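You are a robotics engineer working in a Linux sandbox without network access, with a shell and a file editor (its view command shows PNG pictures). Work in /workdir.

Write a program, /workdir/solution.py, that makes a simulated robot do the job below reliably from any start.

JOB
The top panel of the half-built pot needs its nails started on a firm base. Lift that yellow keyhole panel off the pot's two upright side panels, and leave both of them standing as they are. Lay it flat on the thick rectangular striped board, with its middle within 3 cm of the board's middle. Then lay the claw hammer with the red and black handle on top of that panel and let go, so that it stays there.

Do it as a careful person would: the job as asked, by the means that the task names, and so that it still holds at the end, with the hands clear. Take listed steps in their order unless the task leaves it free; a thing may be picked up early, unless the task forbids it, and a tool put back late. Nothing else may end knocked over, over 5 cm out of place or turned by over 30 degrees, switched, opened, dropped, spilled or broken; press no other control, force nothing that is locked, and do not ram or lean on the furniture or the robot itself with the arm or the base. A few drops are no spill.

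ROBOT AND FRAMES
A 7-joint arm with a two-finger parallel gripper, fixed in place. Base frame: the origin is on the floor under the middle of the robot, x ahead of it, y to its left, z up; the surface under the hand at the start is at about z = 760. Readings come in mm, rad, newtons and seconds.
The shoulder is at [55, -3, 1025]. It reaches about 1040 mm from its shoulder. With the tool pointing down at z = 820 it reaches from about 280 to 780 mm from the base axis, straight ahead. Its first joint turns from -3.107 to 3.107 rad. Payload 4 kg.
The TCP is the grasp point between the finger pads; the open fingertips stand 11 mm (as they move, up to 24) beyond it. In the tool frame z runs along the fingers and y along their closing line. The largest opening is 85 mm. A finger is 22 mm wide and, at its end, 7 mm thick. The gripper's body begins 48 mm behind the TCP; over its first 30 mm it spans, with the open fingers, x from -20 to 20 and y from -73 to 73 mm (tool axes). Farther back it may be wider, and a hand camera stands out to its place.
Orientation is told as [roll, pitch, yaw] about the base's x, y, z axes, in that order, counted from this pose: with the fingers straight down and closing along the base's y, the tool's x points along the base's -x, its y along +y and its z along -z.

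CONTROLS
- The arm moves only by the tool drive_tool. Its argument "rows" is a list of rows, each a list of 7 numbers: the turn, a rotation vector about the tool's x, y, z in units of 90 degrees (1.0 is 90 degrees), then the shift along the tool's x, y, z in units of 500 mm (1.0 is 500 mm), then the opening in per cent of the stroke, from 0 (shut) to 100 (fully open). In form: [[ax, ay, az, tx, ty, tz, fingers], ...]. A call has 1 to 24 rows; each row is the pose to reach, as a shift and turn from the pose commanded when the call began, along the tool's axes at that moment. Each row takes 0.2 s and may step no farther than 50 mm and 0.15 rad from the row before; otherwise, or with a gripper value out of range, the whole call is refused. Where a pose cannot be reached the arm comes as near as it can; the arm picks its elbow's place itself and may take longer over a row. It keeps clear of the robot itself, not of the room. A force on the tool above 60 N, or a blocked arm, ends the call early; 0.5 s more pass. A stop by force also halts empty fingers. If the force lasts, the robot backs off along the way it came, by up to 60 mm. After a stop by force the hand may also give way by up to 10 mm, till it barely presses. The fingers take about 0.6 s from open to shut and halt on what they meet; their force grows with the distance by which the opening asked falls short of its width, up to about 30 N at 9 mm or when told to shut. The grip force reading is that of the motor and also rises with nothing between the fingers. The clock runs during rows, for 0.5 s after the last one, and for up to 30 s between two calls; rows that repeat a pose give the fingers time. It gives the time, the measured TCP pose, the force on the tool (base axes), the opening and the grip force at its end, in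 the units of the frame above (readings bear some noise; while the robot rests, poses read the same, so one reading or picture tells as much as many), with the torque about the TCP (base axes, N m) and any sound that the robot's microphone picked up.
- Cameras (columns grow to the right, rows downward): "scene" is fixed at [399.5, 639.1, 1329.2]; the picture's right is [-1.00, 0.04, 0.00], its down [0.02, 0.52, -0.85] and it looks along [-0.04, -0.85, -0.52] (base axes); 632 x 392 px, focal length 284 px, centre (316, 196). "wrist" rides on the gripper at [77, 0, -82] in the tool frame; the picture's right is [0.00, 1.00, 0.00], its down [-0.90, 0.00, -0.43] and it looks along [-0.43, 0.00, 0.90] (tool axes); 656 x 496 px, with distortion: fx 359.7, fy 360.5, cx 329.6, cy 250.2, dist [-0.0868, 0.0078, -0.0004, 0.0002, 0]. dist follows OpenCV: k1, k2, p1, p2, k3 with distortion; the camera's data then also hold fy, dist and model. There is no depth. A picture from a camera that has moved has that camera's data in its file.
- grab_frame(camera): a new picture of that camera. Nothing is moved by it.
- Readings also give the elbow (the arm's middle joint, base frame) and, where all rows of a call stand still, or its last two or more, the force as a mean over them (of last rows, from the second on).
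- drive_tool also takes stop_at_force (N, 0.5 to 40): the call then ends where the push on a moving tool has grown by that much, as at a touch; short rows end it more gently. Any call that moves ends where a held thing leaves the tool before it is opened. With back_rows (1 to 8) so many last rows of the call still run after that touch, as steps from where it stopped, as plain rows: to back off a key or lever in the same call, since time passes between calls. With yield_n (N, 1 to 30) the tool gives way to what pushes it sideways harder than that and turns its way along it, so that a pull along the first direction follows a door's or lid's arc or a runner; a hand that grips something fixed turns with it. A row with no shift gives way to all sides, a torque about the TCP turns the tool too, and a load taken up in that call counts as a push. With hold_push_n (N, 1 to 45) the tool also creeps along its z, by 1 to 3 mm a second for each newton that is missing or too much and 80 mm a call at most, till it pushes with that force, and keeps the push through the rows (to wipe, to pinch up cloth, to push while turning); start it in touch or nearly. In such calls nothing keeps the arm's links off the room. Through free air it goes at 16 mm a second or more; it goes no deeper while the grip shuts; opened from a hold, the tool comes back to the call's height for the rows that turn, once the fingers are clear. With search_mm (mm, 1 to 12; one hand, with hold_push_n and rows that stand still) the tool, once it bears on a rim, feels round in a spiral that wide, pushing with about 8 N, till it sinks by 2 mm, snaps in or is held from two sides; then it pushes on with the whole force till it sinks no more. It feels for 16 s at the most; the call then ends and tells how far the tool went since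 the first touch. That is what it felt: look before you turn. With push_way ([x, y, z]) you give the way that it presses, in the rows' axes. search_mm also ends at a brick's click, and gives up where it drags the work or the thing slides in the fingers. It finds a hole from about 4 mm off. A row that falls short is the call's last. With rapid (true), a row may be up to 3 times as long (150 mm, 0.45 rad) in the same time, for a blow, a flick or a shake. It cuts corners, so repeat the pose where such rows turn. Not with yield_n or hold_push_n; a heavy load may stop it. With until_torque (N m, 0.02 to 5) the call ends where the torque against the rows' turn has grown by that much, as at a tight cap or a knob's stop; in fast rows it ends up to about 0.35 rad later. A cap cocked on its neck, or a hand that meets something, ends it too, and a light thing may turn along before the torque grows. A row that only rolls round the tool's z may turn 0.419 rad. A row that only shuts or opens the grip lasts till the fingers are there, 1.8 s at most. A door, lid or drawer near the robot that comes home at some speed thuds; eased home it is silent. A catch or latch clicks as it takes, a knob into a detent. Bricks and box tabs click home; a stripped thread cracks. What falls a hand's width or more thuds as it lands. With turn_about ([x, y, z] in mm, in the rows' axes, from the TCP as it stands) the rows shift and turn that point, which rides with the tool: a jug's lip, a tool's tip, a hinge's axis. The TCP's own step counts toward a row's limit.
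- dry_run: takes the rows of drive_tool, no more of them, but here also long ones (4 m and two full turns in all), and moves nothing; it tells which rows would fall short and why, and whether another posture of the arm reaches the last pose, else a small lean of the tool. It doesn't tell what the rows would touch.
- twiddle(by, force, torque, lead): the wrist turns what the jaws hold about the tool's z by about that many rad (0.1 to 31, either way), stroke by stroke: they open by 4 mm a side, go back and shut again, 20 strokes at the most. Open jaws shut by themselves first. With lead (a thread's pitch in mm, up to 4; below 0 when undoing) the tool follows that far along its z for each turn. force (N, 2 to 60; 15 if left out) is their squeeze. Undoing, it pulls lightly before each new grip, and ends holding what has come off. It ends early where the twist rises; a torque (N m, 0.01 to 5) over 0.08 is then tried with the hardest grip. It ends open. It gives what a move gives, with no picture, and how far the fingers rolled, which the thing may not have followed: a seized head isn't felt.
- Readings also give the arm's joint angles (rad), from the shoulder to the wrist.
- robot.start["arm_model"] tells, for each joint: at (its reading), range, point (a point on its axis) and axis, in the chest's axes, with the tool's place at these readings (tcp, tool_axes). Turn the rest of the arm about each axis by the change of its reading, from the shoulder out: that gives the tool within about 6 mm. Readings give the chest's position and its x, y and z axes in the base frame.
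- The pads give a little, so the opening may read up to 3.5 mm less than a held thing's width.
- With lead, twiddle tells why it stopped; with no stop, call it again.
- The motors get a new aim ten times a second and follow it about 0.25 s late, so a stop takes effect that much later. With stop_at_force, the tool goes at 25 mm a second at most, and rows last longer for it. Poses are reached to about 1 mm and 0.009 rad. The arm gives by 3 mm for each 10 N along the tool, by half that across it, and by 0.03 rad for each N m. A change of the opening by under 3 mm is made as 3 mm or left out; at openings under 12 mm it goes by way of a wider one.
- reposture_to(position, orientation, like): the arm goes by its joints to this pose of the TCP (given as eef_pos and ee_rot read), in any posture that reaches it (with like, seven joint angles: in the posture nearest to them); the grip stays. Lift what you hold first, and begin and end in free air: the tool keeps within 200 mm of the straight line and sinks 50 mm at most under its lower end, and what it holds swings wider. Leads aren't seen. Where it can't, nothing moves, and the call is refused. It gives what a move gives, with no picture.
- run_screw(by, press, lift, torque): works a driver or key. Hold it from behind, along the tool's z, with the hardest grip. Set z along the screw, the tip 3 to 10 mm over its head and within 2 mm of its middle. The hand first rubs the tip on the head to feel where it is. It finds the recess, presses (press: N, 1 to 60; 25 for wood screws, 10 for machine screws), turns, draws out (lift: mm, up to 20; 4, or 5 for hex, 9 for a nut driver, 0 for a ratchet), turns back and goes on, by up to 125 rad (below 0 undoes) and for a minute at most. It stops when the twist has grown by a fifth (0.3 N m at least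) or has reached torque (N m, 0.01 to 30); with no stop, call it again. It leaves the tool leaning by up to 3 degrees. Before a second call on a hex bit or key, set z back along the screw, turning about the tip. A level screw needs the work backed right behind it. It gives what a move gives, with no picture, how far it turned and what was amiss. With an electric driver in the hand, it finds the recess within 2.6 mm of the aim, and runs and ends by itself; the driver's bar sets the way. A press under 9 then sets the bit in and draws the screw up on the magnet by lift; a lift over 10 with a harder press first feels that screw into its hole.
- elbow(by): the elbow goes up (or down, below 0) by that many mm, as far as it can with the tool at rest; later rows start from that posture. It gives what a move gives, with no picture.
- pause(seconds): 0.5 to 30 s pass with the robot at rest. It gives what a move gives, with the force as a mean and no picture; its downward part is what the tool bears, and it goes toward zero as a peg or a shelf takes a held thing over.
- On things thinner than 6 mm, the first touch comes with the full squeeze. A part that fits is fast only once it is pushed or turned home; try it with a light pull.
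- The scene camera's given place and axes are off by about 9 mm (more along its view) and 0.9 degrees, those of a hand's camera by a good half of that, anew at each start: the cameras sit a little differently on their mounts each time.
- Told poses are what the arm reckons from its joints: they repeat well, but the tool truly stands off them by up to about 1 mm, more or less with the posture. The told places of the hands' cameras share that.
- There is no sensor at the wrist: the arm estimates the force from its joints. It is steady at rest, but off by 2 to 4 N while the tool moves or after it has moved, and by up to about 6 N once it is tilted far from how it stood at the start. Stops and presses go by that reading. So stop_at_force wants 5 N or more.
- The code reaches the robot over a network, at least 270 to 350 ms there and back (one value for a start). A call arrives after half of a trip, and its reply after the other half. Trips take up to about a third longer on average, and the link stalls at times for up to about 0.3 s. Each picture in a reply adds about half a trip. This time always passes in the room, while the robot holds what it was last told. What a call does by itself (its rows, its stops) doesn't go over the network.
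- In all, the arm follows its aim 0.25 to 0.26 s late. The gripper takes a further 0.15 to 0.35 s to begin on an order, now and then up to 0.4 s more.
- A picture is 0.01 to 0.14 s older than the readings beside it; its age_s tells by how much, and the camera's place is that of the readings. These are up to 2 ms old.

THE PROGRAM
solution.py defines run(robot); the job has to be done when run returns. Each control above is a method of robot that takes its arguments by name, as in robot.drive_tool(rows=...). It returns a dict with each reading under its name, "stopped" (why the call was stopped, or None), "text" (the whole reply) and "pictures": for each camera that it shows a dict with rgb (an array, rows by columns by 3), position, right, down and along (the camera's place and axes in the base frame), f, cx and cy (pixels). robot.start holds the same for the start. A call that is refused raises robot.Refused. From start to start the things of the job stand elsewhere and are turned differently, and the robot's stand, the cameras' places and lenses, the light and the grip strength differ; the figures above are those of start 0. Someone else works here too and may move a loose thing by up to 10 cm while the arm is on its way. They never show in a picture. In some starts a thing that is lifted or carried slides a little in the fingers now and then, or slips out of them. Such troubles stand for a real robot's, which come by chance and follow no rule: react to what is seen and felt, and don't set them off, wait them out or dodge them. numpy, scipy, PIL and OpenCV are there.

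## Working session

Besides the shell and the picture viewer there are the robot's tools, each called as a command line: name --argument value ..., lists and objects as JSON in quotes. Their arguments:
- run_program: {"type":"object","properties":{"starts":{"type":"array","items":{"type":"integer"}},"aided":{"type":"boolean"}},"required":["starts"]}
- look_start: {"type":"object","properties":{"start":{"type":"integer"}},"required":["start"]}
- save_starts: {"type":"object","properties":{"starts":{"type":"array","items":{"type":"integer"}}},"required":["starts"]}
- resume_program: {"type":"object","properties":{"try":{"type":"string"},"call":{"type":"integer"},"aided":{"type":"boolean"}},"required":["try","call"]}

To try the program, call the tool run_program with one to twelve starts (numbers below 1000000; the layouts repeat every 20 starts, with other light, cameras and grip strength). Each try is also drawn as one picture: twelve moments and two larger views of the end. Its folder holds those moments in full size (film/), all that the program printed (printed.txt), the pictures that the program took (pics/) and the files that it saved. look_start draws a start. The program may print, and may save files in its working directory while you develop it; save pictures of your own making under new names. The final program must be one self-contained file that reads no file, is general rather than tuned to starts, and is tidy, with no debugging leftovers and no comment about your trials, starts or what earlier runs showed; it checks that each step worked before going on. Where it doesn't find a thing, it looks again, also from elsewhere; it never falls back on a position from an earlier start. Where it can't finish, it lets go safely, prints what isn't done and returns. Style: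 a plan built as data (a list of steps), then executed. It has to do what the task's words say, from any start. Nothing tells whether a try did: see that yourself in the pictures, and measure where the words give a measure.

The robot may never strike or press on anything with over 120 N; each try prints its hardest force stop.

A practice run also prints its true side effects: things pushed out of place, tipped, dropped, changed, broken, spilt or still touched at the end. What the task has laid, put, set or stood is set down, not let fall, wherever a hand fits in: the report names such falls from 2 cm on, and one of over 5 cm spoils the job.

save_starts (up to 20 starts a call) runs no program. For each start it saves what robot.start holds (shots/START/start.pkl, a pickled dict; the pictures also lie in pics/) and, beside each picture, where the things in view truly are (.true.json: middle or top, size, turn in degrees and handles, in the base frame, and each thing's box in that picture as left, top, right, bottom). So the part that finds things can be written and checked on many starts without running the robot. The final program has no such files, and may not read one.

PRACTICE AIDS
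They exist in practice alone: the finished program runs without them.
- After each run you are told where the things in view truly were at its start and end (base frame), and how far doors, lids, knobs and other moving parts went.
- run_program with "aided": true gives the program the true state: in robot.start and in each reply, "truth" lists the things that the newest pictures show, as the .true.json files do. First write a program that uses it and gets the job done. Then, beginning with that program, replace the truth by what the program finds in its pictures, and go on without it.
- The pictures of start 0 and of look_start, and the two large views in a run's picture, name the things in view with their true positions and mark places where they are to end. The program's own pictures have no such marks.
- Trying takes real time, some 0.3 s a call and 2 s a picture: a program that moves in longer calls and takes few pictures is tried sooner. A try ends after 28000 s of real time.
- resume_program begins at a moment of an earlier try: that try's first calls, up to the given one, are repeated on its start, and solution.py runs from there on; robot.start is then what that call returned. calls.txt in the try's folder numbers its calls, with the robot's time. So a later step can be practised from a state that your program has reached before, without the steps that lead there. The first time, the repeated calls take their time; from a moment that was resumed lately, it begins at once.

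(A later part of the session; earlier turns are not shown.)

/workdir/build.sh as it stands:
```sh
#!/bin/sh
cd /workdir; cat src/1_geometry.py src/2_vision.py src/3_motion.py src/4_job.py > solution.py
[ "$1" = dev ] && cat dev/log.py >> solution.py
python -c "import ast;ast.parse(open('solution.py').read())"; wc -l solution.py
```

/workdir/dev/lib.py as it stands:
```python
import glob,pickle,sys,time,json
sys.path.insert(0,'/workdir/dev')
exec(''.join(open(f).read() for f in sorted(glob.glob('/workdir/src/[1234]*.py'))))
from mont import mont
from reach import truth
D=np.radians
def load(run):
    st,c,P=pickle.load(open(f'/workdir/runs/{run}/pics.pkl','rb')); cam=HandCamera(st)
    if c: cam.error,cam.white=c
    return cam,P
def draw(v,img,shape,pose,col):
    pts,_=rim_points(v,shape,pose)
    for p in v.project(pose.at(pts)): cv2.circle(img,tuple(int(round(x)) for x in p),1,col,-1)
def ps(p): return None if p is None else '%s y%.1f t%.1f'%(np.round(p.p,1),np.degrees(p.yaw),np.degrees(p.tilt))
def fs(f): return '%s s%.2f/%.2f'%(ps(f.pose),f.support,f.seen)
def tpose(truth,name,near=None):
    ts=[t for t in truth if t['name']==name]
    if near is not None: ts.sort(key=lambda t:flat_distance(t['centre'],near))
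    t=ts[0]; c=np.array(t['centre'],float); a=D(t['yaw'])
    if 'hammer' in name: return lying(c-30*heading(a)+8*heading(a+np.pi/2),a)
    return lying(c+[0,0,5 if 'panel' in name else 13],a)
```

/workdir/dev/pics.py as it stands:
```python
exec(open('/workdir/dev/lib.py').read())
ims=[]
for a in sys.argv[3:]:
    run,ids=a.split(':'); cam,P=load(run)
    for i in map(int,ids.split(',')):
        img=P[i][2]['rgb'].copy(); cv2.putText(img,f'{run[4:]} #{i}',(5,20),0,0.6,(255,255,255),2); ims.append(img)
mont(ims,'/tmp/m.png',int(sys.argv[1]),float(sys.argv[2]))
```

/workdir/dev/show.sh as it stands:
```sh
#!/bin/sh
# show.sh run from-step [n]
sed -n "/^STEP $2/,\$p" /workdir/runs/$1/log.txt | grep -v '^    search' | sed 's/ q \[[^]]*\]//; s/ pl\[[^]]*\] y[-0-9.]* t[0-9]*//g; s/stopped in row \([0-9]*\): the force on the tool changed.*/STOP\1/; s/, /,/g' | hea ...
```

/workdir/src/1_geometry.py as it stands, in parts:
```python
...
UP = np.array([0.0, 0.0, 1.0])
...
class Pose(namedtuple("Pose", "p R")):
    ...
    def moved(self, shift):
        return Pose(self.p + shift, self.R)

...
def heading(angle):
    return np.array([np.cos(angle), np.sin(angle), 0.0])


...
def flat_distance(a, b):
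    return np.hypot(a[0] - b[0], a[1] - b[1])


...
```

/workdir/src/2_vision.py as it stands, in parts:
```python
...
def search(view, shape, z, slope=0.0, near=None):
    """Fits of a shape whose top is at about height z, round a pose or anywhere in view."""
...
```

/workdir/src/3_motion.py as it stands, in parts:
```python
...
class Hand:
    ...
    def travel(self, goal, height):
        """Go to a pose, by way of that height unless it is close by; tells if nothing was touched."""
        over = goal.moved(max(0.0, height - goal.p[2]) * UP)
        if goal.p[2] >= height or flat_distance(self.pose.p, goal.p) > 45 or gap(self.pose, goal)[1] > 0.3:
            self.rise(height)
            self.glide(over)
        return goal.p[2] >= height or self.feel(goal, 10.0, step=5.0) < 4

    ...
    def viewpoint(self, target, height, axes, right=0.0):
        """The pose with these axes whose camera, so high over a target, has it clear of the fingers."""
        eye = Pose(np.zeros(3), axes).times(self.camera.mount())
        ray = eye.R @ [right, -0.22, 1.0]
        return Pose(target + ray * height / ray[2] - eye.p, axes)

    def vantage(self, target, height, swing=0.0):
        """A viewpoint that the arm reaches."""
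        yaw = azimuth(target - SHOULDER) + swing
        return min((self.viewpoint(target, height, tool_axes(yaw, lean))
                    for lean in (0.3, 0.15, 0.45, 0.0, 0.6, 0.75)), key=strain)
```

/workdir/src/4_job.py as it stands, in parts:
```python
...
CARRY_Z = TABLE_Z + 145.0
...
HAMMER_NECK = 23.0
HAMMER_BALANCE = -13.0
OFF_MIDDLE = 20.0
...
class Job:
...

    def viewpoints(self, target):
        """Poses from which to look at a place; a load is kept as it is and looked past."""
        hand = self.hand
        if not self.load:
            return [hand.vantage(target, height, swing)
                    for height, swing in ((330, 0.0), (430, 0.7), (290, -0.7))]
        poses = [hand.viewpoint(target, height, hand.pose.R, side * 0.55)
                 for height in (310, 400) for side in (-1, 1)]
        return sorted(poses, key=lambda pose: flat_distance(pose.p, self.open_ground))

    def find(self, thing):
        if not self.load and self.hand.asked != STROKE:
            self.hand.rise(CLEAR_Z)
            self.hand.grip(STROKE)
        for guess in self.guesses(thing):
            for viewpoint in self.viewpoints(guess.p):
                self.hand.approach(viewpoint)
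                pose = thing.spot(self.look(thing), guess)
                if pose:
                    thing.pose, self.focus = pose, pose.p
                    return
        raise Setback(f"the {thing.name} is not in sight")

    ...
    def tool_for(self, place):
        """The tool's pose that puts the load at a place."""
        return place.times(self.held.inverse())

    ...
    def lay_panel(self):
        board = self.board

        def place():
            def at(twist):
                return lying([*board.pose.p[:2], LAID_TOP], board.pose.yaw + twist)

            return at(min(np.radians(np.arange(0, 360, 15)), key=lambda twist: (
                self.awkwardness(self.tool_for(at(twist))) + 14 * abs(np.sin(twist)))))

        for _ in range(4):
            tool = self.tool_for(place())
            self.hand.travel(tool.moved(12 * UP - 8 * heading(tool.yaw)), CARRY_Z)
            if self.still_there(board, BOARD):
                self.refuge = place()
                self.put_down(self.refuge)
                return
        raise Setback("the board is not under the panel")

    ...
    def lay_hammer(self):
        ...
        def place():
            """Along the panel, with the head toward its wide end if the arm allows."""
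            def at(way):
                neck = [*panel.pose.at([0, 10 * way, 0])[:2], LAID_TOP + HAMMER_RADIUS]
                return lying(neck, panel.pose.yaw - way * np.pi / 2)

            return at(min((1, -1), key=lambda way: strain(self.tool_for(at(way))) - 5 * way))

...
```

View /tmp/m.png

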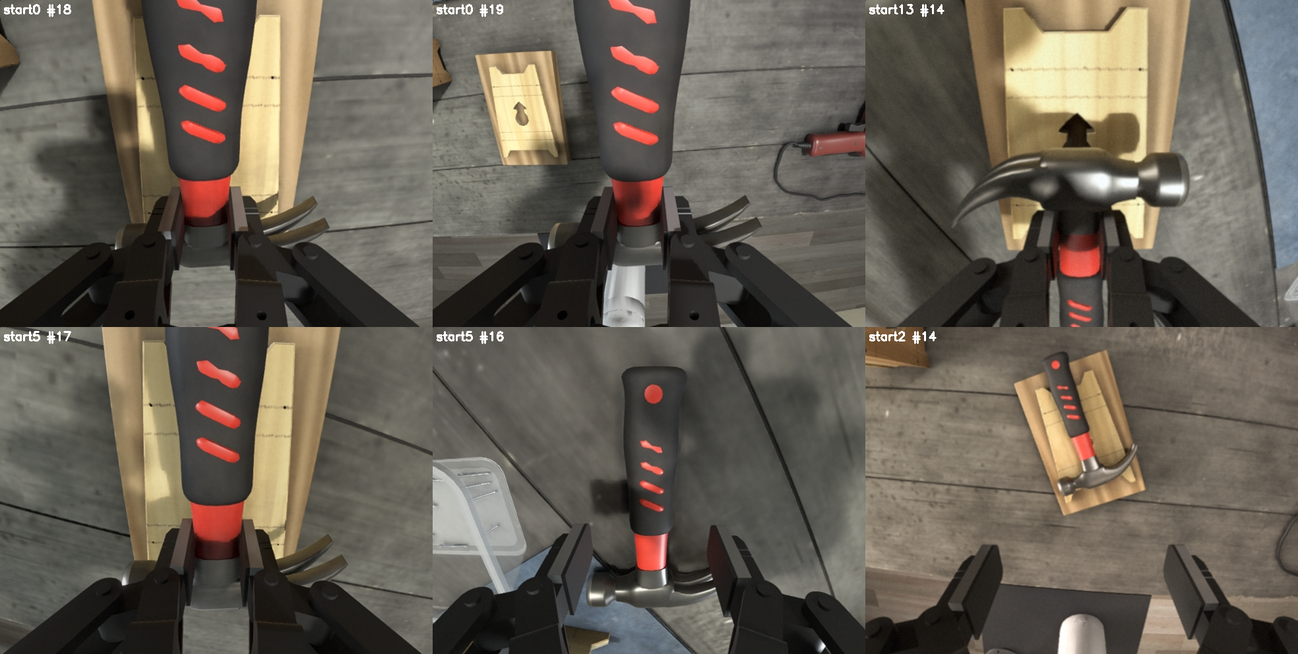

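```bash
cd /workdir && python - <<'EOF'
def rep(a,b):
    global s
    assert s.count(a)==1,(s.count(a),a)
    s=s.replace(a,b)
p='src/4_job.py'; s=open(p).read()
a=s.index('    def viewpoints(self, target):'); b=s.index('    def find(self, thing):')
s=s[:a]+'''    def side_views(self, target, axes, heights):
        """Poses that show a place to one side of the load, those over open ground first."""
        poses = [self.hand.viewpoint(target, height, axes, side * 0.5) for height in heights for side in (-1, 1)]
        return sorted(poses, key=lambda pose: flat_distance(pose.p, self.open_ground))

    def viewpoints(self, target):
        if self.load:
            return self.side_views(target, self.hand.pose.R, (310, 400))
        return [self.hand.vantage(target, height, swing) for height, swing in ((330, 0), (430, 0.7), (290, -0.7))]

'''+s[b:]
rep('''            tool = self.tool_for(place())
            self.hand.travel(tool.moved(30 * UP + 32 * place().R[:, 0] - 22 * heading(tool.yaw)), CARRY_Z)
''','''            self.hand.travel(self.side_views(panel.pose.p, self.tool_for(place()).R, (200,))[0], CARRY_Z)
''')
rep('[0, 10 * way, 0]','[0, 17 * way, 0]')
rep('HAMMER_BALANCE = -13.0','HAMMER_BALANCE = -12.0')
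open(p,'w').write(s)
p='src/3_motion.py'; s=open(p).read()
rep('goal.p) > 45 or','goal.p) > 62 or')
open(p,'w').write(s)
EOF
./build.sh dev
cat > dev/sum.py <<'EOF'
# summary of logs: setbacks, moves of things, weakest fits
import sys,re,glob
for run in sys.argv[1:]:
  for d in sorted(glob.glob(f'/workdir/runs/{run}*'),key=lambda d:int(d.split('start')[-1])):
    L=open(d+'/log.txt').read().split('\n'); step=''; out=[]; last={}
    for l in L:
        if l.startswith('STEP'): step=l[5:]
        if l.startswith('SETBACK'): out.append(l[8:110])
        m=re.match(r'\s+(refit\w*) .* s([\d.]+)/([\d.]+)',l)
        if m and float(m[2])<0.9: out.append(f'{step}: {m[1]} s{m[2]}/{m[3]}')
        if re.match(r'\s+calib',l) and float(l.split()[1])<0.85: out.append(l.strip()[:12])
        if ' pic' in l:
            for k,x,y,z,a,t in re.findall(r'(sc|cl)\[(-?\d+), (-?\d+), (\d+)\] y(\S+) t(\d+)',l):
                p=(int(x),int(y),int(z))
                if k in last and max(abs(p[0]-last[k][0]),abs(p[1]-last[k][1]))>4 and (k=='sc' or p[2]<780): out.append(f'{step} {l.split()[0]}: {k} moved {last[k]}->{p}')
                last[k]=p
                if k=='cl' and step.startswith('lay the hammer'): out.append(f'hang {t}')
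        if ' drive' in l and re.search(r'q \[.*\] \S',l) and 'force on the tool changed' not in l: out.append(step+': '+l.split('] ')[-1][:100])
    print(d.split('/')[-1],len([l for l in L if ' pic' in l]),'pics;','; '.join(out))
EOF
python dev/sum.py 008
```

```text
1097 solution.py
008_start0 23 pics; hang 14; lay the hammer on the panel: refit s0.00/0.45; hang 15
008_start2 17 pics; hang 2; lay the hammer on the panel: refit s0.00/0.47; hang 3; check the result: refit s0.00/0.43
008_start3 16 pics; hang 3; lay the hammer on the panel: refit s0.00/0.46; hang 3
008_start4 16 pics; hang 2; lay the hammer on the panel: refit s0.00/0.44; hang 2
008_start5 22 pics; hang 6; lay the hammer on the panel: refit s0.00/0.45; hang 6
008_start13 18 pics; hang 3
```

run_program --starts '[6,7,8,9,10,11,14,15,16,17,18,19]' --aided true

```text
start 6: the program ran to its end; ended at 164 s after 71 calls; force stops 0; side effects: none; picture: runs/009_start6/film.png
truly, at the start (base frame, mm): drilled keyhole panel middle [862.0, -227.0, 836.0], turned 38.0 degrees; scrap board middle [598.0, -106.0, 772.0], turned 91.0 degrees; claw hammer middle [643.0, -288.0, 773.0], turned -123.0 degrees; plain panel middle [891.0, -196.0, 798.0], turned 123.0 degrees; plain panel middle [826.0, -247.0, 798.0], turned 133.0 degrees; drill trigger middle [449.0, -529.0, 785.0], slid to -0.0 (shut 0.0, open 8.0); electric drill middle [460.0, -522.0, 784.0], turned -8.0 degrees; drill chuck middle [550.0, -594.0, 791.0], turned to -0.0 degrees (shut 0.0, open 360.0)
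truly, at the end (base frame, mm): drilled keyhole panel middle [600.0, -107.0, 790.0], turned 91.0 degrees; scrap board middle [598.0, -106.0, 772.0], turned 91.0 degrees; claw hammer middle [616.0, -114.0, 807.0], turned 3.0 degrees; plain panel middle [891.0, -196.0, 798.0], turned 123.0 degrees; plain panel middle [826.0, -247.0, 798.0], turned 133.0 degrees; wooden pot middle [622.0, 253.0, 841.0], turned -88.0 degrees; drilled keyhole panel middle [871.0, 61.0, 799.0], turned -118.0 degrees; rubber mat middle [878.0, -44.0, 761.0], turned -90.0 degrees; wooden pot middle [723.0, 268.0, 842.0], turned -89.0 degrees
truly, parts that move: drill trigger slides from 0 (shut) to 8 (open) mm: -0 at the start, -0 to -0 on the way, -0 at the end; drill chuck turns from 0 (shut) to 360 (open) degrees: -0 at the start, -0 to -0 on the way, -0 at the end; pliers handle turns from 0 (shut) to 30 (open) degrees: 0 at the start, 0 to 0 on the way, 0 at the end
Done: the panel lies on the board and the hammer on the panel.

start 7: the program ran to its end; ended at 405 s after 183 calls; force stops 0; side effects: none; picture: runs/009_start7/film.png
truly, at the start (base frame, mm): drilled keyhole panel middle [862.0, -277.0, 836.0], turned 38.0 degrees; scrap board middle [568.0, 45.0, 772.0], turned 72.0 degrees; claw hammer middle [643.0, -338.0, 773.0], turned -123.0 degrees; plain panel middle [891.0, -246.0, 798.0], turned 123.0 degrees; plain panel middle [826.0, -297.0, 798.0], turned 133.0 degrees; wooden pot middle [622.0, 203.0, 841.0], turned -88.0 degrees
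truly, at the end (base frame, mm): drilled keyhole panel middle [567.0, 45.0, 790.0], turned 72.0 degrees; scrap board middle [568.0, 45.0, 772.0], turned 72.0 degrees; claw hammer middle [576.0, 36.0, 807.0], turned -17.0 degrees; plain panel middle [891.0, -246.0, 798.0], turned 123.0 degrees; plain panel middle [826.0, -297.0, 798.0], turned 133.0 degrees; wooden pot middle [622.0, 203.0, 841.0], turned -88.0 degrees; wooden pot middle [723.0, 218.0, 842.0], turned -89.0 degrees; wooden pot middle [714.0, 322.0, 841.0], turned -88.0 degrees; drilled keyhole panel middle [871.0, 11.0, 799.0], turned -118.0 degrees; wooden pot middle [860.0, 214.0, 841.0], turned -86.0 degrees
truly, parts that move: drill trigger slides from 0 (shut) to 8 (open) mm: -0 at the start, -0 to -0 on the way, -0 at the end; drill chuck turns from 0 (shut) to 360 (open) degrees: -0 at the start, -0 to -0 on the way, -0 at the end
check the result: the hammer is not on the panel
check the result: the hammer is not on the panel
check the result: the hammer is not on the panel
check the result: the hammer is not on the panel
Not done: check the result

start 8: the program ran to its end; ended at 513 s after 188 calls; force stops 0; side effects: none; picture: runs/009_start8/film.png
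truly, at the start (base frame, mm): drilled keyhole panel middle [812.0, -327.0, 836.0], turned 38.0 degrees; scrap board middle [501.0, -171.0, 772.0], turned 115.0 degrees; claw hammer middle [593.0, -388.0, 773.0], turned -123.0 degrees; plain panel middle [841.0, -296.0, 798.0], turned 123.0 degrees; plain panel middle [776.0, -347.0, 798.0], turned 133.0 degrees; wooden pot middle [572.0, 153.0, 841.0], turned -88.0 degrees; wooden pot middle [673.0, 168.0, 842.0], turned -89.0 degrees; wooden pot middle [664.0, 272.0, 841.0], turned -88.0 degrees; wooden pot middle [810.0, 164.0, 841.0], turned -86.0 degrees; wooden pot middle [665.0, 375.0, 841.0], turned 2.0 degrees
truly, at the end (base frame, mm): drilled keyhole panel middle [503.0, -172.0, 790.0], turned 115.0 degrees; scrap board middle [501.0, -171.0, 772.0], turned 115.0 degrees; claw hammer middle [518.0, -173.0, 807.0], turned 26.0 degrees; plain panel middle [841.0, -296.0, 798.0], turned 123.0 degrees; plain panel middle [776.0, -347.0, 798.0], turned 133.0 degrees; wooden pot middle [572.0, 153.0, 841.0], turned -88.0 degrees; wooden pot middle [673.0, 168.0, 842.0], turned -89.0 degrees; drilled keyhole panel middle [821.0, -39.0, 799.0], turned -118.0 degrees; rubber mat middle [828.0, -144.0, 761.0], turned -90.0 degrees; drilled keyhole panel middle [843.0, -12.0, 793.0], turned -109.0 degrees; wooden pot middle [664.0, 272.0, 841.0], turned -88.0 degrees
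truly, parts that move: drill trigger slides from 0 (shut) to 8 (open) mm: -0 at the start, -0 to -0 on the way, -0 at the end; drill chuck turns from 0 (shut) to 360 (open) degrees: -0 at the start, -0 to -0 on the way, -0 at the end
check the result: the panel is not in sight
check the result: the panel is not in sight
check the result: the panel is not in sight
check the result: the panel is not in sight
Not done: check the result

start 9: the program ran to its end; ended at 498 s after 209 calls; force stops 0; side effects: claw hammer was let fall 5 cm into its place; picture: runs/009_start9/film.png
truly, at the start (base frame, mm): drilled keyhole panel middle [862.0, -127.0, 836.0], turned 38.0 degrees; scrap board middle [485.0, 16.0, 772.0], turned 80.0 degrees; claw hammer middle [643.0, -188.0, 773.0], turned -123.0 degrees; plain panel middle [891.0, -96.0, 798.0], turned 123.0 degrees; plain panel middle [826.0, -147.0, 798.0], turned 133.0 degrees
truly, at the end (base frame, mm): drilled keyhole panel middle [486.0, 13.0, 790.0], turned 110.0 degrees; scrap board middle [485.0, 16.0, 772.0], turned 80.0 degrees; claw hammer middle [631.0, -211.0, 773.0], turned -125.0 degrees; plain panel middle [891.0, -96.0, 798.0], turned 123.0 degrees; plain panel middle [826.0, -147.0, 798.0], turned 133.0 degrees; nail middle [741.0, -279.0, 763.0], turned -28.0 degrees; nail middle [750.0, -265.0, 763.0], turned -15.0 degrees; nail middle [747.0, -273.0, 763.0], turned -22.0 degrees; nail middle [772.0, -241.0, 763.0], turned -3.0 degrees; clear tub middle [798.0, -278.0, 789.0], turned -121.0 degrees; nail middle [775.0, -297.0, 763.0], turned -34.0 degrees; nail middle [812.0, -249.0, 763.0], turned -32.0 degrees; nail middle [800.0, -290.0, 763.0], turned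 -50.0 degrees; nail middle [831.0, -271.0, 763.0], turned -13.0 degrees; nail middle [818.0, -311.0, 763.0], turned -20.0 degrees; nail middle [838.0, -270.0, 763.0], turned -55.0 degrees
truly, parts that move: tool drawer slides from 0 (shut) to 300 (open) mm: 0 at the start, 0 to 0 on the way, 0 at the end; drill chuck turns from 0 (shut) to 360 (open) degrees: -0 at the start, -0 to -0 on the way, -0 at the end; drill trigger slides from 0 (shut) to 8 (open) mm: -0 at the start, -0 to -0 on the way, -0 at the end; pliers handle turns from 0 (shut) to 30 (open) degrees: 0 at the start, 0 to 0 on the way, 0 at the end
check the result: the hammer is not on the panel
lay the hammer on the panel: the hammer is held up above its place
check the result: the hammer is not on the panel
lay the hammer on the panel: the hammer is held up above its place
find the hammer: the arm fell short of its aim
lift the hammer: the arm fell short of its aim
lift the hammer: the arm fell short of its aim
lift the hammer: the arm fell short of its aim
lift the hammer: the arm fell short of its aim
Not done: lift the hammer, lay the hammer on the panel, check the result

start 10: the program ran to its end; ended at 523 s after 190 calls; force stops 0; side effects: claw hammer was let fall 4 cm into its place; picture: runs/009_start10/film.png
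truly, at the start (base frame, mm): drilled keyhole panel middle [862.0, -327.0, 836.0], turned 38.0 degrees; scrap board middle [532.0, -119.0, 772.0], turned 116.0 degrees; claw hammer middle [643.0, -388.0, 773.0], turned -123.0 degrees; plain panel middle [891.0, -296.0, 798.0], turned 123.0 degrees; plain panel middle [826.0, -347.0, 798.0], turned 133.0 degrees; wooden pot middle [622.0, 153.0, 841.0], turned -88.0 degrees; wooden pot middle [723.0, 168.0, 842.0], turned -89.0 degrees
truly, at the end (base frame, mm): drilled keyhole panel middle [534.0, -118.0, 790.0], turned 116.0 degrees; scrap board middle [532.0, -119.0, 772.0], turned 116.0 degrees; claw hammer middle [637.0, -403.0, 773.0], turned -121.0 degrees; plain panel middle [891.0, -296.0, 798.0], turned 123.0 degrees; plain panel middle [826.0, -347.0, 798.0], turned 133.0 degrees; nail middle [772.0, -441.0, 763.0], turned -3.0 degrees; nail middle [750.0, -465.0, 763.0], turned -15.0 degrees; nail middle [747.0, -473.0, 763.0], turned -22.0 degrees; nail middle [742.0, -479.0, 763.0], turned -28.0 degrees; clear tub middle [798.0, -478.0, 789.0], turned -121.0 degrees; nail middle [812.0, -448.0, 763.0], turned -32.0 degrees; nail middle [775.0, -497.0, 763.0], turned -34.0 degrees; nail middle [800.0, -490.0, 763.0], turned -50.0 degrees; nail middle [831.0, -471.0, 763.0], turned -13.0 degrees; nail middle [838.0, -470.0, 763.0], turned -55.0 degrees; nail middle [818.0, -511.0, 763.0], turned -20.0 degrees
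truly, parts that move: drill trigger slides from 0 (shut) to 8 (open) mm: -0 at the start, -0 to -0 on the way, -0 at the end; pliers handle turns from 0 (shut) to 30 (open) degrees: 0 at the start, 0 to 0 on the way, 0 at the end; drill chuck turns from 0 (shut) to 360 (open) degrees: -0 at the start, -0 to -0 on the way, -0 at the end
lay the hammer on the panel: the panel is not in sight
lay the hammer on the panel: the panel is not in sight
lay the hammer on the panel: the panel is not in sight
lay the hammer on the panel: the panel is not in sight
Not done: lay the hammer on the panel, check the result

start 11: the program ran to its end; ended at 476 s after 176 calls; force stops 0; side effects: none; picture: runs/009_start11/film.png
truly, at the start (base frame, mm): drilled keyhole panel middle [812.0, -227.0, 836.0], turned 38.0 degrees; scrap board middle [546.0, 84.0, 772.0], turned -79.0 degrees; claw hammer middle [593.0, -288.0, 773.0], turned -123.0 degrees; plain panel middle [841.0, -196.0, 798.0], turned 123.0 degrees; plain panel middle [776.0, -247.0, 798.0], turned 133.0 degrees; drill trigger middle [399.0, -529.0, 785.0], slid to -0.0 (shut 0.0, open 8.0); electric drill middle [410.0, -522.0, 784.0], turned -8.0 degrees; drill chuck middle [500.0, -594.0, 791.0], turned to -0.0 degrees (shut 0.0, open 360.0)
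truly, at the end (base frame, mm): drilled keyhole panel middle [545.0, 83.0, 790.0], turned 101.0 degrees; scrap board middle [546.0, 84.0, 772.0], turned -79.0 degrees; claw hammer middle [587.0, -292.0, 773.0], turned -122.0 degrees; plain panel middle [841.0, -196.0, 798.0], turned 123.0 degrees; plain panel middle [776.0, -247.0, 798.0], turned 133.0 degrees; nail middle [722.0, -341.0, 763.0], turned -3.0 degrees; nail middle [700.0, -365.0, 763.0], turned -15.0 degrees; nail middle [697.0, -373.0, 763.0], turned -22.0 degrees; nail middle [692.0, -379.0, 763.0], turned -28.0 degrees; clear tub middle [748.0, -378.0, 789.0], turned -121.0 degrees; nail middle [762.0, -348.0, 763.0], turned -32.0 degrees; nail middle [725.0, -397.0, 763.0], turned -34.0 degrees; nail middle [750.0, -390.0, 763.0], turned -50.0 degrees; nail middle [781.0, -371.0, 763.0], turned -13.0 degrees; nail middle [788.0, -370.0, 763.0], turned -55.0 degrees; nail middle [768.0, -411.0, 763.0], turned -20.0 degrees
truly, parts that move: drill trigger slides from 0 (shut) to 8 (open) mm: -0 at the start, -0 to -0 on the way, -0 at the end; drill chuck turns from 0 (shut) to 360 (open) degrees: -0 at the start, -0 to -0 on the way, -0 at the end; pliers handle turns from 0 (shut) to 30 (open) degrees: 0 at the start, 0 to 0 on the way, 0 at the end
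lay the hammer on the panel: the hammer is held up above its place
lay the hammer on the panel: the hammer is held up above its place
lay the hammer on the panel: the hammer is held up above its place
lay the hammer on the panel: the panel is not in sight
Not done: lay the hammer on the panel, check the result

start 14: the program ran to its end; ended at 416 s after 187 calls; force stops 0; side effects: none; picture: runs/009_start14/film.png
truly, at the start (base frame, mm): drilled keyhole panel middle [812.0, -327.0, 836.0], turned 38.0 degrees; scrap board middle [468.0, -35.0, 772.0], turned -91.0 degrees; claw hammer middle [593.0, -388.0, 773.0], turned -123.0 degrees; plain panel middle [841.0, -296.0, 798.0], turned 123.0 degrees; plain panel middle [776.0, -347.0, 798.0], turned 133.0 degrees; wooden pot middle [572.0, 153.0, 841.0], turned -88.0 degrees; drilled keyhole panel middle [821.0, -39.0, 799.0], turned -118.0 degrees; rubber mat middle [828.0, -144.0, 761.0], turned -90.0 degrees; wooden pot middle [673.0, 168.0, 842.0], turned -89.0 degrees; clear tub middle [748.0, -478.0, 789.0], turned -121.0 degrees; drilled keyhole panel middle [843.0, -12.0, 793.0], turned -109.0 degrees
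truly, at the end (base frame, mm): drilled keyhole panel middle [469.0, -36.0, 790.0], turned 104.0 degrees; scrap board middle [468.0, -35.0, 772.0], turned -91.0 degrees; claw hammer middle [482.0, -39.0, 807.0], turned 15.0 degrees; plain panel middle [841.0, -296.0, 798.0], turned 123.0 degrees; plain panel middle [776.0, -347.0, 798.0], turned 133.0 degrees; wooden pot middle [572.0, 153.0, 841.0], turned -88.0 degrees; wooden pot middle [673.0, 168.0, 842.0], turned -89.0 degrees; wooden pot middle [664.0, 272.0, 841.0], turned -88.0 degrees; drilled keyhole panel middle [821.0, -39.0, 799.0], turned -118.0 degrees
truly, parts that move: drill trigger slides from 0 (shut) to 8 (open) mm: -0 at the start, -0 to -0 on the way, -0 at the end; drill chuck turns from 0 (shut) to 360 (open) degrees: -0 at the start, -0 to -0 on the way, -0 at the end
check the result: the hammer is not on the panel
check the result: the hammer is not on the panel
check the result: the hammer is not on the panel
check the result: the hammer is not on the panel
Not done: check the result

start 15: the program ran to its end; ended at 529 s after 188 calls; force stops 0; side effects: side panel was pushed out of place; hammer was dropped, not set down; claw hammer was let fall 26 cm into its place; picture: runs/009_start15/film.png
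truly, at the start (base frame, mm): drilled keyhole panel middle [812.0, -177.0, 836.0], turned 38.0 degrees; scrap board middle [540.0, 22.0, 772.0], turned 27.0 degrees; claw hammer middle [593.0, -238.0, 773.0], turned -123.0 degrees; plain panel middle [841.0, -146.0, 798.0], turned 123.0 degrees; plain panel middle [776.0, -197.0, 798.0], turned 133.0 degrees; drill trigger middle [399.0, -479.0, 785.0], slid to -0.0 (shut 0.0, open 8.0); electric drill middle [410.0, -472.0, 784.0], turned -8.0 degrees; drill chuck middle [500.0, -544.0, 791.0], turned to -0.0 degrees (shut 0.0, open 360.0)
truly, at the end (base frame, mm): drilled keyhole panel middle [530.0, 21.0, 790.0], turned -157.0 degrees; scrap board middle [527.0, 19.0, 772.0], turned 21.0 degrees; claw hammer middle [757.0, -91.0, 776.0], turned -44.0 degrees; plain panel middle [878.0, -122.0, 768.0], turned -152.0 degrees; plain panel middle [776.0, -197.0, 798.0], turned 133.0 degrees; drilled keyhole panel middle [821.0, 111.0, 799.0], turned -118.0 degrees; rubber mat middle [828.0, 6.0, 761.0], turned -90.0 degrees; drilled keyhole panel middle [843.0, 137.0, 793.0], turned -108.0 degrees; drilled keyhole panel middle [864.0, 139.0, 783.0], turned -111.0 degrees; wooden pot middle [572.0, 303.0, 841.0], turned -88.0 degrees; drilled keyhole panel middle [845.0, 183.0, 781.0], turned -77.0 degrees; wooden pot middle [673.0, 318.0, 842.0], turned -89.0 degrees; drilled keyhole panel middle [843.0, 206.0, 768.0], turned -74.0 degrees; nail middle [722.0, -291.0, 763.0], turned -3.0 degrees; wooden pot middle [810.0, 314.0, 841.0], turned -86.0 degrees; nail middle [700.0, -315.0, 763.0], turned -15.0 degrees
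truly, parts that move: drill trigger slides from 0 (shut) to 8 (open) mm: -0 at the start, -0 to -0 on the way, -0 at the end; drill chuck turns from 0 (shut) to 360 (open) degrees: -0 at the start, -0 to -0 on the way, -0 at the end; pliers handle turns from 0 (shut) to 30 (open) degrees: 0 at the start, 0 to 0 on the way, 0 at the end; nail drawer slides from 0 (shut) to 300 (open) mm: 0 at the start, 0 to 0 on the way, 0 at the end
lay the hammer on the panel: the hammer is held up above its place
lay the hammer on the panel: the hammer is held up above its place
lay the hammer on the panel: the panel is not in sight
lay the hammer on the panel: the panel is not in sight
Not done: lay the hammer on the panel, check the result

start 16: the program ran to its end; ended at 211 s after 82 calls; force stops 0; side effects: none; picture: runs/009_start16/film.png
truly, at the start (base frame, mm): drilled keyhole panel middle [862.0, -77.0, 836.0], turned 38.0 degrees; scrap board middle [599.0, 107.0, 772.0], turned -162.0 degrees; claw hammer middle [643.0, -138.0, 773.0], turned -123.0 degrees; plain panel middle [891.0, -46.0, 798.0], turned 123.0 degrees; plain panel middle [826.0, -97.0, 798.0], turned 133.0 degrees; wooden pot middle [622.0, 403.0, 841.0], turned -88.0 degrees; wooden pot middle [723.0, 418.0, 842.0], turned -89.0 degrees; wooden pot middle [714.0, 522.0, 841.0], turned -88.0 degrees
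truly, at the end (base frame, mm): drilled keyhole panel middle [599.0, 106.0, 790.0], turned -163.0 degrees; scrap board middle [599.0, 107.0, 772.0], turned -163.0 degrees; claw hammer middle [599.0, 125.0, 807.0], turned 108.0 degrees; plain panel middle [891.0, -46.0, 798.0], turned 123.0 degrees; plain panel middle [826.0, -97.0, 798.0], turned 133.0 degrees; wooden pot middle [622.0, 403.0, 841.0], turned -88.0 degrees; wooden pot middle [723.0, 418.0, 842.0], turned -89.0 degrees; drilled keyhole panel middle [871.0, 211.0, 799.0], turned -118.0 degrees; rubber mat middle [878.0, 107.0, 761.0], turned -90.0 degrees; drilled keyhole panel middle [893.0, 238.0, 793.0], turned -109.0 degrees
truly, parts that move: drill trigger slides from 0 (shut) to 8 (open) mm: -0 at the start, -0 to -0 on the way, -0 at the end; drill chuck turns from 0 (shut) to 360 (open) degrees: -0 at the start, -0 to -0 on the way, -0 at the end
Done: the panel lies on the board and the hammer on the panel.

start 17: the program ran to its end; ended at 412 s after 184 calls; force stops 0; side effects: none; picture: runs/009_start17/film.png
truly, at the start (base frame, mm): drilled keyhole panel middle [862.0, -277.0, 836.0], turned 38.0 degrees; scrap board middle [578.0, -27.0, 772.0], turned 80.0 degrees; claw hammer middle [643.0, -338.0, 773.0], turned -123.0 degrees; plain panel middle [891.0, -246.0, 798.0], turned 123.0 degrees; plain panel middle [826.0, -297.0, 798.0], turned 133.0 degrees
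truly, at the end (base frame, mm): drilled keyhole panel middle [579.0, -27.0, 790.0], turned 81.0 degrees; scrap board middle [578.0, -27.0, 772.0], turned 80.0 degrees; claw hammer middle [592.0, -34.0, 807.0], turned -9.0 degrees; plain panel middle [891.0, -246.0, 798.0], turned 123.0 degrees; plain panel middle [826.0, -297.0, 798.0], turned 133.0 degrees; wooden pot middle [622.0, 203.0, 841.0], turned -88.0 degrees; wooden pot middle [723.0, 218.0, 842.0], turned -89.0 degrees; tool drawer middle [455.0, -20.0, 636.0], slid to 0.0 (shut 0.0, open 300.0); drilled keyhole panel middle [871.0, 11.0, 799.0], turned -118.0 degrees; wooden pot middle [714.0, 322.0, 841.0], turned -88.0 degrees
truly, parts that move: tool drawer slides from 0 (shut) to 300 (open) mm: 0 at the start, 0 to 0 on the way, 0 at the end; drill trigger slides from 0 (shut) to 8 (open) mm: -0 at the start, -0 to -0 on the way, -0 at the end
check the result: the hammer is not on the panel
check the result: the hammer is not on the panel
check the result: the hammer is not on the panel
Done: the panel lies on the board and the hammer on the panel.

start 18: the program ran to its end; ended at 507 s after 194 calls; force stops 0; side effects: none; picture: runs/009_start18/film.png
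truly, at the start (base frame, mm): drilled keyhole panel middle [862.0, -177.0, 836.0], turned 38.0 degrees; scrap board middle [560.0, 51.0, 772.0], turned 11.0 degrees; claw hammer middle [643.0, -238.0, 773.0], turned -123.0 degrees; plain panel middle [891.0, -146.0, 798.0], turned 123.0 degrees; plain panel middle [826.0, -197.0, 798.0], turned 133.0 degrees; wooden pot middle [622.0, 303.0, 841.0], turned -88.0 degrees; wooden pot middle [723.0, 318.0, 842.0], turned -89.0 degrees; wooden pot middle [714.0, 422.0, 841.0], turned -88.0 degrees; wooden pot middle [860.0, 314.0, 841.0], turned -86.0 degrees
truly, at the end (base frame, mm): drilled keyhole panel middle [561.0, 51.0, 790.0], turned -169.0 degrees; scrap board middle [560.0, 51.0, 772.0], turned 11.0 degrees; claw hammer middle [566.0, 66.0, 807.0], turned 101.0 degrees; plain panel middle [891.0, -146.0, 798.0], turned 123.0 degrees; plain panel middle [826.0, -197.0, 798.0], turned 133.0 degrees; wooden pot middle [622.0, 303.0, 841.0], turned -88.0 degrees; wooden pot middle [723.0, 318.0, 842.0], turned -89.0 degrees; drilled keyhole panel middle [871.0, 111.0, 799.0], turned -118.0 degrees; wooden pot middle [714.0, 422.0, 841.0], turned -88.0 degrees; drilled keyhole panel middle [893.0, 138.0, 793.0], turned -109.0 degrees; wooden pot middle [860.0, 314.0, 841.0], turned -86.0 degrees; rubber mat middle [878.0, 6.0, 761.0], turned -90.0 degrees
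truly, parts that move: drill trigger slides from 0 (shut) to 8 (open) mm: -0 at the start, -0 to -0 on the way, -0 at the end; drill chuck turns from 0 (shut) to 360 (open) degrees: -0 at the start, -0 to -0 on the way, -0 at the end; pliers handle turns from 0 (shut) to 30 (open) degrees: 0 at the start, 0 to 0 on the way, 0 at the end
check the result: the panel is not in sight
check the result: the panel is not in sight
check the result: the hammer is not on the panel
check the result: the panel is not in sight
Not done: check the result

start 19: the program ran to its end; ended at 630 s after 247 calls; force stops 0; side effects: none; picture: runs/009_start19/film.png
truly, at the start (base frame, mm): drilled keyhole panel middle [626.0, -593.0, 836.0], turned -7.0 degrees; scrap board middle [651.0, -198.0, 772.0], turned 36.0 degrees; claw hammer middle [427.0, -481.0, 773.0], turned -168.0 degrees; plain panel middle [668.0, -592.0, 798.0], turned 78.0 degrees; plain panel middle [586.0, -581.0, 798.0], turned 88.0 degrees
truly, at the end (base frame, mm): drilled keyhole panel middle [649.0, -199.0, 790.0], turned 36.0 degrees; scrap board middle [651.0, -198.0, 772.0], turned 36.0 degrees; claw hammer middle [423.0, -483.0, 773.0], turned -167.0 degrees; plain panel middle [668.0, -592.0, 798.0], turned 78.0 degrees; plain panel middle [586.0, -582.0, 798.0], turned 88.0 degrees; nail middle [482.0, -610.0, 763.0], turned -48.0 degrees; nail middle [449.0, -611.0, 763.0], turned -60.0 degrees; nail middle [442.0, -616.0, 763.0], turned -67.0 degrees; nail middle [433.0, -616.0, 763.0], turned -73.0 degrees; clear tub middle [474.0, -655.0, 789.0], turned -166.0 degrees; nail middle [505.0, -644.0, 763.0], turned -77.0 degrees; nail middle [445.0, -652.0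, 763.0], turned -79.0 degrees; nail middle [467.0, -664.0, 763.0], turned -95.0 degrees; nail middle [502.0, -673.0, 763.0], turned -58.0 degrees; nail middle [508.0, -678.0, 763.0], turned -100.0 degrees; nail middle [465.0, -692.0, 763.0], turned -65.0 degrees
truly, parts that move: tool drawer slides from 0 (shut) to 300 (open) mm: 0 at the start, 0 to 0 on the way, 0 at the end; drill trigger slides from 0 (shut) to 8 (open) mm: -0 at the start, -0 to -0 on the way, -0 at the end; nail drawer slides from 0 (shut) to 300 (open) mm: 0 at the start, 0 to 0 on the way, 0 at the end; pliers handle turns from 0 (shut) to 30 (open) degrees: 0 at the start, 0 to 0 on the way, 0 at the end
check the result: the hammer is not on the panel
lay the hammer on the panel: the hammer is held up above its place
check the result: the hammer is not on the panel
lay the hammer on the panel: the hammer is held up above its place
lay the hammer on the panel: the hammer is held up above its place
lay the hammer on the panel: the panel is not in sight
Not done: lay the hammer on the panel, check the result
```

```bash
cd /workdir && for s in 7 8 ; do echo == $s; dev/show.sh 009_start$s "lay the hammer" 200 | grep -v '^  #[0-9]* drive' | sed 's/ dr\[8[0-9][0-9][^]]*\] y[-0-9.]* t[0-9]*//g' | cut -c1-130 | head -17; done; for s in 10 11 ; do echo == $s; dev/show.sh 009_start$s "lift the hammer" 200 | sed 's/ dr\[8[0-9][0-9][^]]*\] y[-0-9.]* t[0-9]*//g; s/ M \[[^]]*\]//' | cut -c1-130 | head -30; done
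```

```text
== 7
STEP lay the hammer on the panel
  #54 pic11 dr[568,46,790] y72.0 t0 sc[568,45,772] y72.0 t0 cl[542,-53,889] y-17.0 t3
    refit [567.3  46.3 793.3] y72.6 t1.3 s1.00/0.88
STEP check the result
  #64 pic12 dr[568,45,790] y72.0 t0 sc[568,45,772] y72.0 t0 cl[578,35,807] y-16.0 t1
    spot_hammer [552.   50.5 808. ] y-17.0 t0.0
  #66 pic13 dr[568,45,790] y72.0 t0 sc[568,45,772] y72.0 t0 cl[578,35,807] y-16.0 t1
    refit [566.   45.7 794.2] y72.4 t0.8 s0.00/0.45
    spot_panel [600.6  35.1 771.9] y72.5 t1.3
  #68 pic14 dr[568,45,790] y72.0 t0 sc[568,45,772] y72.0 t0 cl[578,35,807] y-16.0 t1
    spot_board [566.6  44.8 785. ] y72.3 t0.0
SETBACK check the result Setback('the hammer is not on the panel')
STEP find the hammer
  #70 pic15 dr[568,45,790] y72.0 t0 sc[568,45,772] y72.0 t0 cl[578,35,807] y-16.0 t1
    spot_hammer [552.6  50.4 798. ] y-17.1 t0.0
STEP lift the hammer
  #75 pic16 dr[568,45,790] y72.0 t0 sc[568,45,772] y72.0 t0 cl[578,35,807] y-16.0 t1
== 8
STEP lay the hammer on the panel
  #58 pic14 sc[501,-171,772] y115.0 t0 cl[466,-92,894] y26.0 t3
    refit [ 505.6 -171.   794.6] y115.4 t1.8 s1.00/0.88
STEP check the result
  #67 pic15 sc[501,-171,772] y115.0 t0 cl[519,-173,807] y26.0 t1
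    spot_hammer [ 493.4 -181.3  808. ] y24.8 t0.0
  #69 pic16 sc[501,-171,772] y115.0 t0 cl[519,-173,807] y26.0 t1
    refit [ 505.6 -173.7  795.7] y115.7 t1.6 s0.00/0.45
    spot_panel None
  #71 pic17 sc[501,-171,772] y115.0 t0 cl[519,-173,807] y26.0 t1
    refit [ 507.4 -171.6  794.5] y115.8 t2.3 s0.00/0.46
    spot_panel None
  #74 pic18 sc[501,-171,772] y115.0 t0 cl[519,-173,807] y26.0 t1
    refit [ 503.6 -174.3  796.3] y115.7 t1.8 s0.00/0.43
    spot_panel None
    spot_panel None
    spot_panel None
== 10
STEP lift the hammer
  #37 drive n3 t87  [598.8,-330.3,1002.8] [0.01 0.3  2.59] F [-0.1,1.6,1.0] w 60.4  
  #38 drive n24 t92  [622.6,-382.7,980.2] [-0.    0.    0.99] F [-0.5,0.3,-2.4] w 60.4  
  #39 drive n3 t94  [622.7,-382.7,980.3] [-0.    0.    0.99] F [-0.5,0.4,-2.2] w 60.4  
  #40 drive n24 t100 10.0 [640.4,-395.9,864.3] [-0.    0.    0.99] F [-0.2,1.2,0.1] w 60.4  
  #41 drive n7 t102 10.0 [646.4,-399.5,831.7] [ 0.   -0.    0.98] F [0.6,1.7,0.8] w 60.4  
  #42 pic10 sc[532,-119,772] y116.0 t0 cl[643,-388,773] y-123.0 t3
    spot_hammer [ 665.  -369.1  773. ] y-123.9 t0.0
  #43 drive n3 t104  [646.2,-399.6,831.5] [ 0.   -0.    0.98] F [0.5,1.5,0.6] w 46.4  
  #44 drive n10 t107 10.0 [671.4,-358.6,821.6] [-0.    0.    0.98] F [-1.7,1.4,-0.2] w 46.4  
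  #45 drive n24 t112 6.0 [671.6,-359.7,789.9] [-0.    0.    0.98] F [-0.5,0.6,0.4] w 46.4  
  #46 drive n3 t114 6.0 [671.6,-359.8,786.6] [-0.    0.    0.98] F [-0.7,0.9,-1.2] w 46.4  
  #47 drive n3 t116  [671.9,-359.7,786.5] [ 0.   -0.    0.98] F [-0.5,0.8,-0.2] w 22.8  
  #48 drive n7 t119  [671.6,-360.0,807.8] [ 0.   -0.    0.98] F [-1.7,3.0,-2.6] w 22.8  
  #49 drive n7 t122  [667.6,-356.1,903.2] [ 0.   -0.    0.98] F [-1.2,0.5,-4.2] w 22.8  
STEP lay the hammer on the panel
  #50 drive n24 t127  [596.9,-275.2,909.3] [ 0.   -0.01  3.11] F [1.0,1.1,-5.3] w 22.8  
  #51 drive n19 t132  [552.4,-224.1,913.2] [ 0.   -0.01 -2.68] F [-0.1,0.5,-4.3] w 22.8  
  #52 pic11 sc[532,-119,772] y116.0 t0 cl[583,-217,924] y25.0 t51
    refit [ 534.4 -116.8  794.5] y115.8 t1.3 s0.32/1.00
  #53 drive n5 t134  [552.1,-223.5,979.7] [ 0.   -0.01 -2.68] F [0.1,-0.1,-5.1] w 22.8  
  #54 drive n6 t136  [602.2,-260.6,1023.4] [ 0.   -0.01 -2.68] F [-2.2,3.6,-3.8] w 22.8  
  #55 pic12 sc[532,-119,772] y116.0 t0 cl[632,-253,1035] y25.0 t51
    refit [ 536.2 -118.6  794.5] y116.3 t1.3 s0.00/1.00
    spot_panel None
  #56 drive n21 t143  [462.2,17.6,1023.4] [ 0.   -0.01 -2.68] F [0.4,0.9,-5.1] w 22.8  
  #57 pic13 sc[532,-119,772] y116.0 t0 cl[492,25,1035] y25.0 t51
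    refit [ 536.2 -118.6  794.5] y116.3 t1.3 s0.00/1.00
    spot_panel None
  #58 drive n24 t149  [605.9,-272.9,1114.0] [ 0.   -0.01 -2.68] F [0.1,0.5,-4.4] w 22.8  
== 11
STEP lift the hammer
  #38 drive n3 t88  [553.7,-237.1,1007.1] [0.   0.3  2.69] F [0.5,-0.8,-1.5] w 60.5  
  #39 drive n24 t94  [590.7,-293.2,981.2] [-0.    0.    0.99] F [0.5,-0.2,0.8] w 60.5  
  #40 drive n5 t96  [592.4,-295.6,979.8] [-0.    0.    0.99] F [-0.1,-0.7,1.2] w 60.5  
  #41 drive n24 t101 10.0 [592.9,-296.0,861.1] [ 0.   -0.    0.99] F [-0.1,-0.9,1.5] w 60.5  
  #42 drive n6 t103 10.0 [592.3,-295.9,831.8] [ 0.   -0.    0.99] F [1.6,-0.5,0.1] w 60.5  
  #43 pic10 dr[545,83,790] y101.0 t0 sc[546,84,772] y-79.0 t0 cl[593,-288,773] y-123.0 t3
    spot_hammer [ 617.1 -268.5  773. ] y-125.3 t0.0
  #44 drive n3 t106  [592.4,-295.9,831.9] [ 0.   -0.    0.99] F [1.6,-0.4,0.1] w 46.5  
  #45 drive n10 t109 10.0 [623.7,-258.8,821.3] [0.   0.   0.95] F [0.8,-1.3,0.7] w 46.5  
  #46 drive n24 t114 6.0 [624.5,-258.9,790.6] [0.   0.   0.95] F [-0.2,-0.9,0.9] w 46.5  
  #47 drive n3 t116 6.0 [624.5,-259.2,787.3] [0.   0.   0.95] F [0.9,-0.7,0.7] w 46.5  
  #48 drive n3 t118  [623.7,-258.1,787.6] [ 0.   -0.    0.96] F [-2.5,-0.7,2.0] w 22.7  
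  #49 drive n7 t120  [625.1,-258.9,807.7] [-0.   -0.    0.95] F [0.4,-1.1,-2.6] w 22.7  
  #50 drive n7 t122  [625.2,-257.9,904.8] [-0.   -0.    0.95] F [1.4,0.4,-4.1] w 22.7  
STEP lay the hammer on the panel
  #51 drive n24 t128  [566.3,-91.0,909.3] [ 0.   -0.    3.09] F [0.7,-1.5,-3.6] w 22.7  
  #52 drive n15 t132  [540.7,-19.7,910.5] [ 0.   -0.01 -2.94] F [1.0,-1.7,-3.5] w 22.7  
  #53 pic11 dr[545,83,790] y101.0 t0 sc[546,84,772] y-79.0 t0 cl[568,-22,923] y11.0 t62
    refit [543.9  83.7 792.5] y101.1 t1.1 s0.71/0.96
  #54 drive n6 t135  [540.6,-19.5,980.6] [ 0.   -0.01 -2.94] F [0.7,-0.9,-4.9] w 22.7  
  #55 drive n6 t137  [581.8,-66.7,1021.0] [ 0.   -0.01 -2.94] F [-0.6,0.0,-3.8] w 22.7  
  #56 pic12 dr[545,83,790] y101.0 t0 sc[546,84,772] y-79.0 t0 cl[609,-69,1034] y11.0 t62
    refit [542.4  84.3 792.2] y101.5 t2.0 s0.72/1.00
    spot_panel [542.4  84.4 792.1] y101.5 t2.0
  #57 drive n14 t143  [514.4,77.8,905.5] [ 0.   -0.   -2.94] F [1.6,-1.8,-3.2] w 22.7  
  #58 drive n16 t146 10.0 [515.3,78.3,860.2] [ 0.    0.   -2.94] F [0.7,-1.7,-5.0] w 22.4 STOP12
  #59 drive n24 t148 5.0 [514.4,78.1,859.0] [ 0.    0.   -2.94] F [0.5,0.1,-2.8] w 22.4 STOP4
  #60 drive n24 t150 9.0 [515.2,78.6,857.7] [ 0.    0.   -2.94] F [0.6,-1.2,-1.8] w 22.4 STOP6
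SETBACK lay the hammer on the panel Setback('the hammer is held up above its place')
```

```bash
cd /workdir && for s in 6 7 8 9 10 11 14 15 16 17 18 19; do echo -n "$s: "; python - <<EOF
import re
L=open('/workdir/runs/009_start$s/log.txt').read().split('\n'); step=''; o=[]; 
for i,l in enumerate(L):
    if l.startswith('STEP'): step=l[5:]; first=True
    if step=='lift the hammer' and ' drive n3' in l and float(re.search(r' w ([\d.]+)',l)[1])<30: o.append('w'+re.search(r' w ([\d.]+)',l)[1])
    if step.startswith('lay the hammer') and ' pic' in l and first:
        first=False; m=re.search(r'cl\[.*?\] y\S+ t(\d+)',l); o.append(l.split()[1]+' hang'+(m[1] if m else '?')+';')
print(*o)
EOF
done; python dev/pics.py 4 0.5 009_start10:10,11 009_start11:10,11 009_start7:10,11 009_start8:13,14 009_start15:12,13,14,15
```

```text
6: w22.9 pic14 hang3;
7: w22.9 pic11 hang3; w22.9 pic17 hang1; w22.9 pic26 hang1; w22.9 pic35 hang1;
8: w23.2 pic14 hang3; w23.2 pic26 hang1; w23.2 pic33 hang1; w23.2 pic40 hang1;
9: w22.8 pic11 hang3; w23.2 pic18 hang22; w22.8 pic24 hang2; w23.2 pic31 hang67;
10: w22.8 pic11 hang51; w22.8 pic18 hang54; w22.8 pic25 hang51; w22.8 pic32 hang53;
11: w22.7 pic11 hang62; w22.7 pic15 hang68; w22.7 pic18 hang70; w22.7 pic21 hang47;
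14: w22.8 pic12 hang3; w23.3 pic18 hang1; w23.3 pic28 hang1; w23.3 pic37 hang1;
15: w22.6 pic14 hang63; w22.6 pic17 hang63; w22.6 pic20 hang47; w22.6 pic27 hang50;
16: w22.8 pic17 hang37;
17: w22.7 pic11 hang3; w22.7 pic18 hang1; w22.7 pic28 hang1; w22.7 pic38 hang1;
18: w22.9 pic17 hang7; w23.1 pic26 hang8; w22.9 pic33 hang6; w23.1 pic39 hang1;
19: w22.9 pic11 hang2; w22.9 pic17 hang1; w22.9 pic23 hang3; w22.9 pic29 hang61; w22.9 pic35 hang48; w22.9 pic39 hang47;
```

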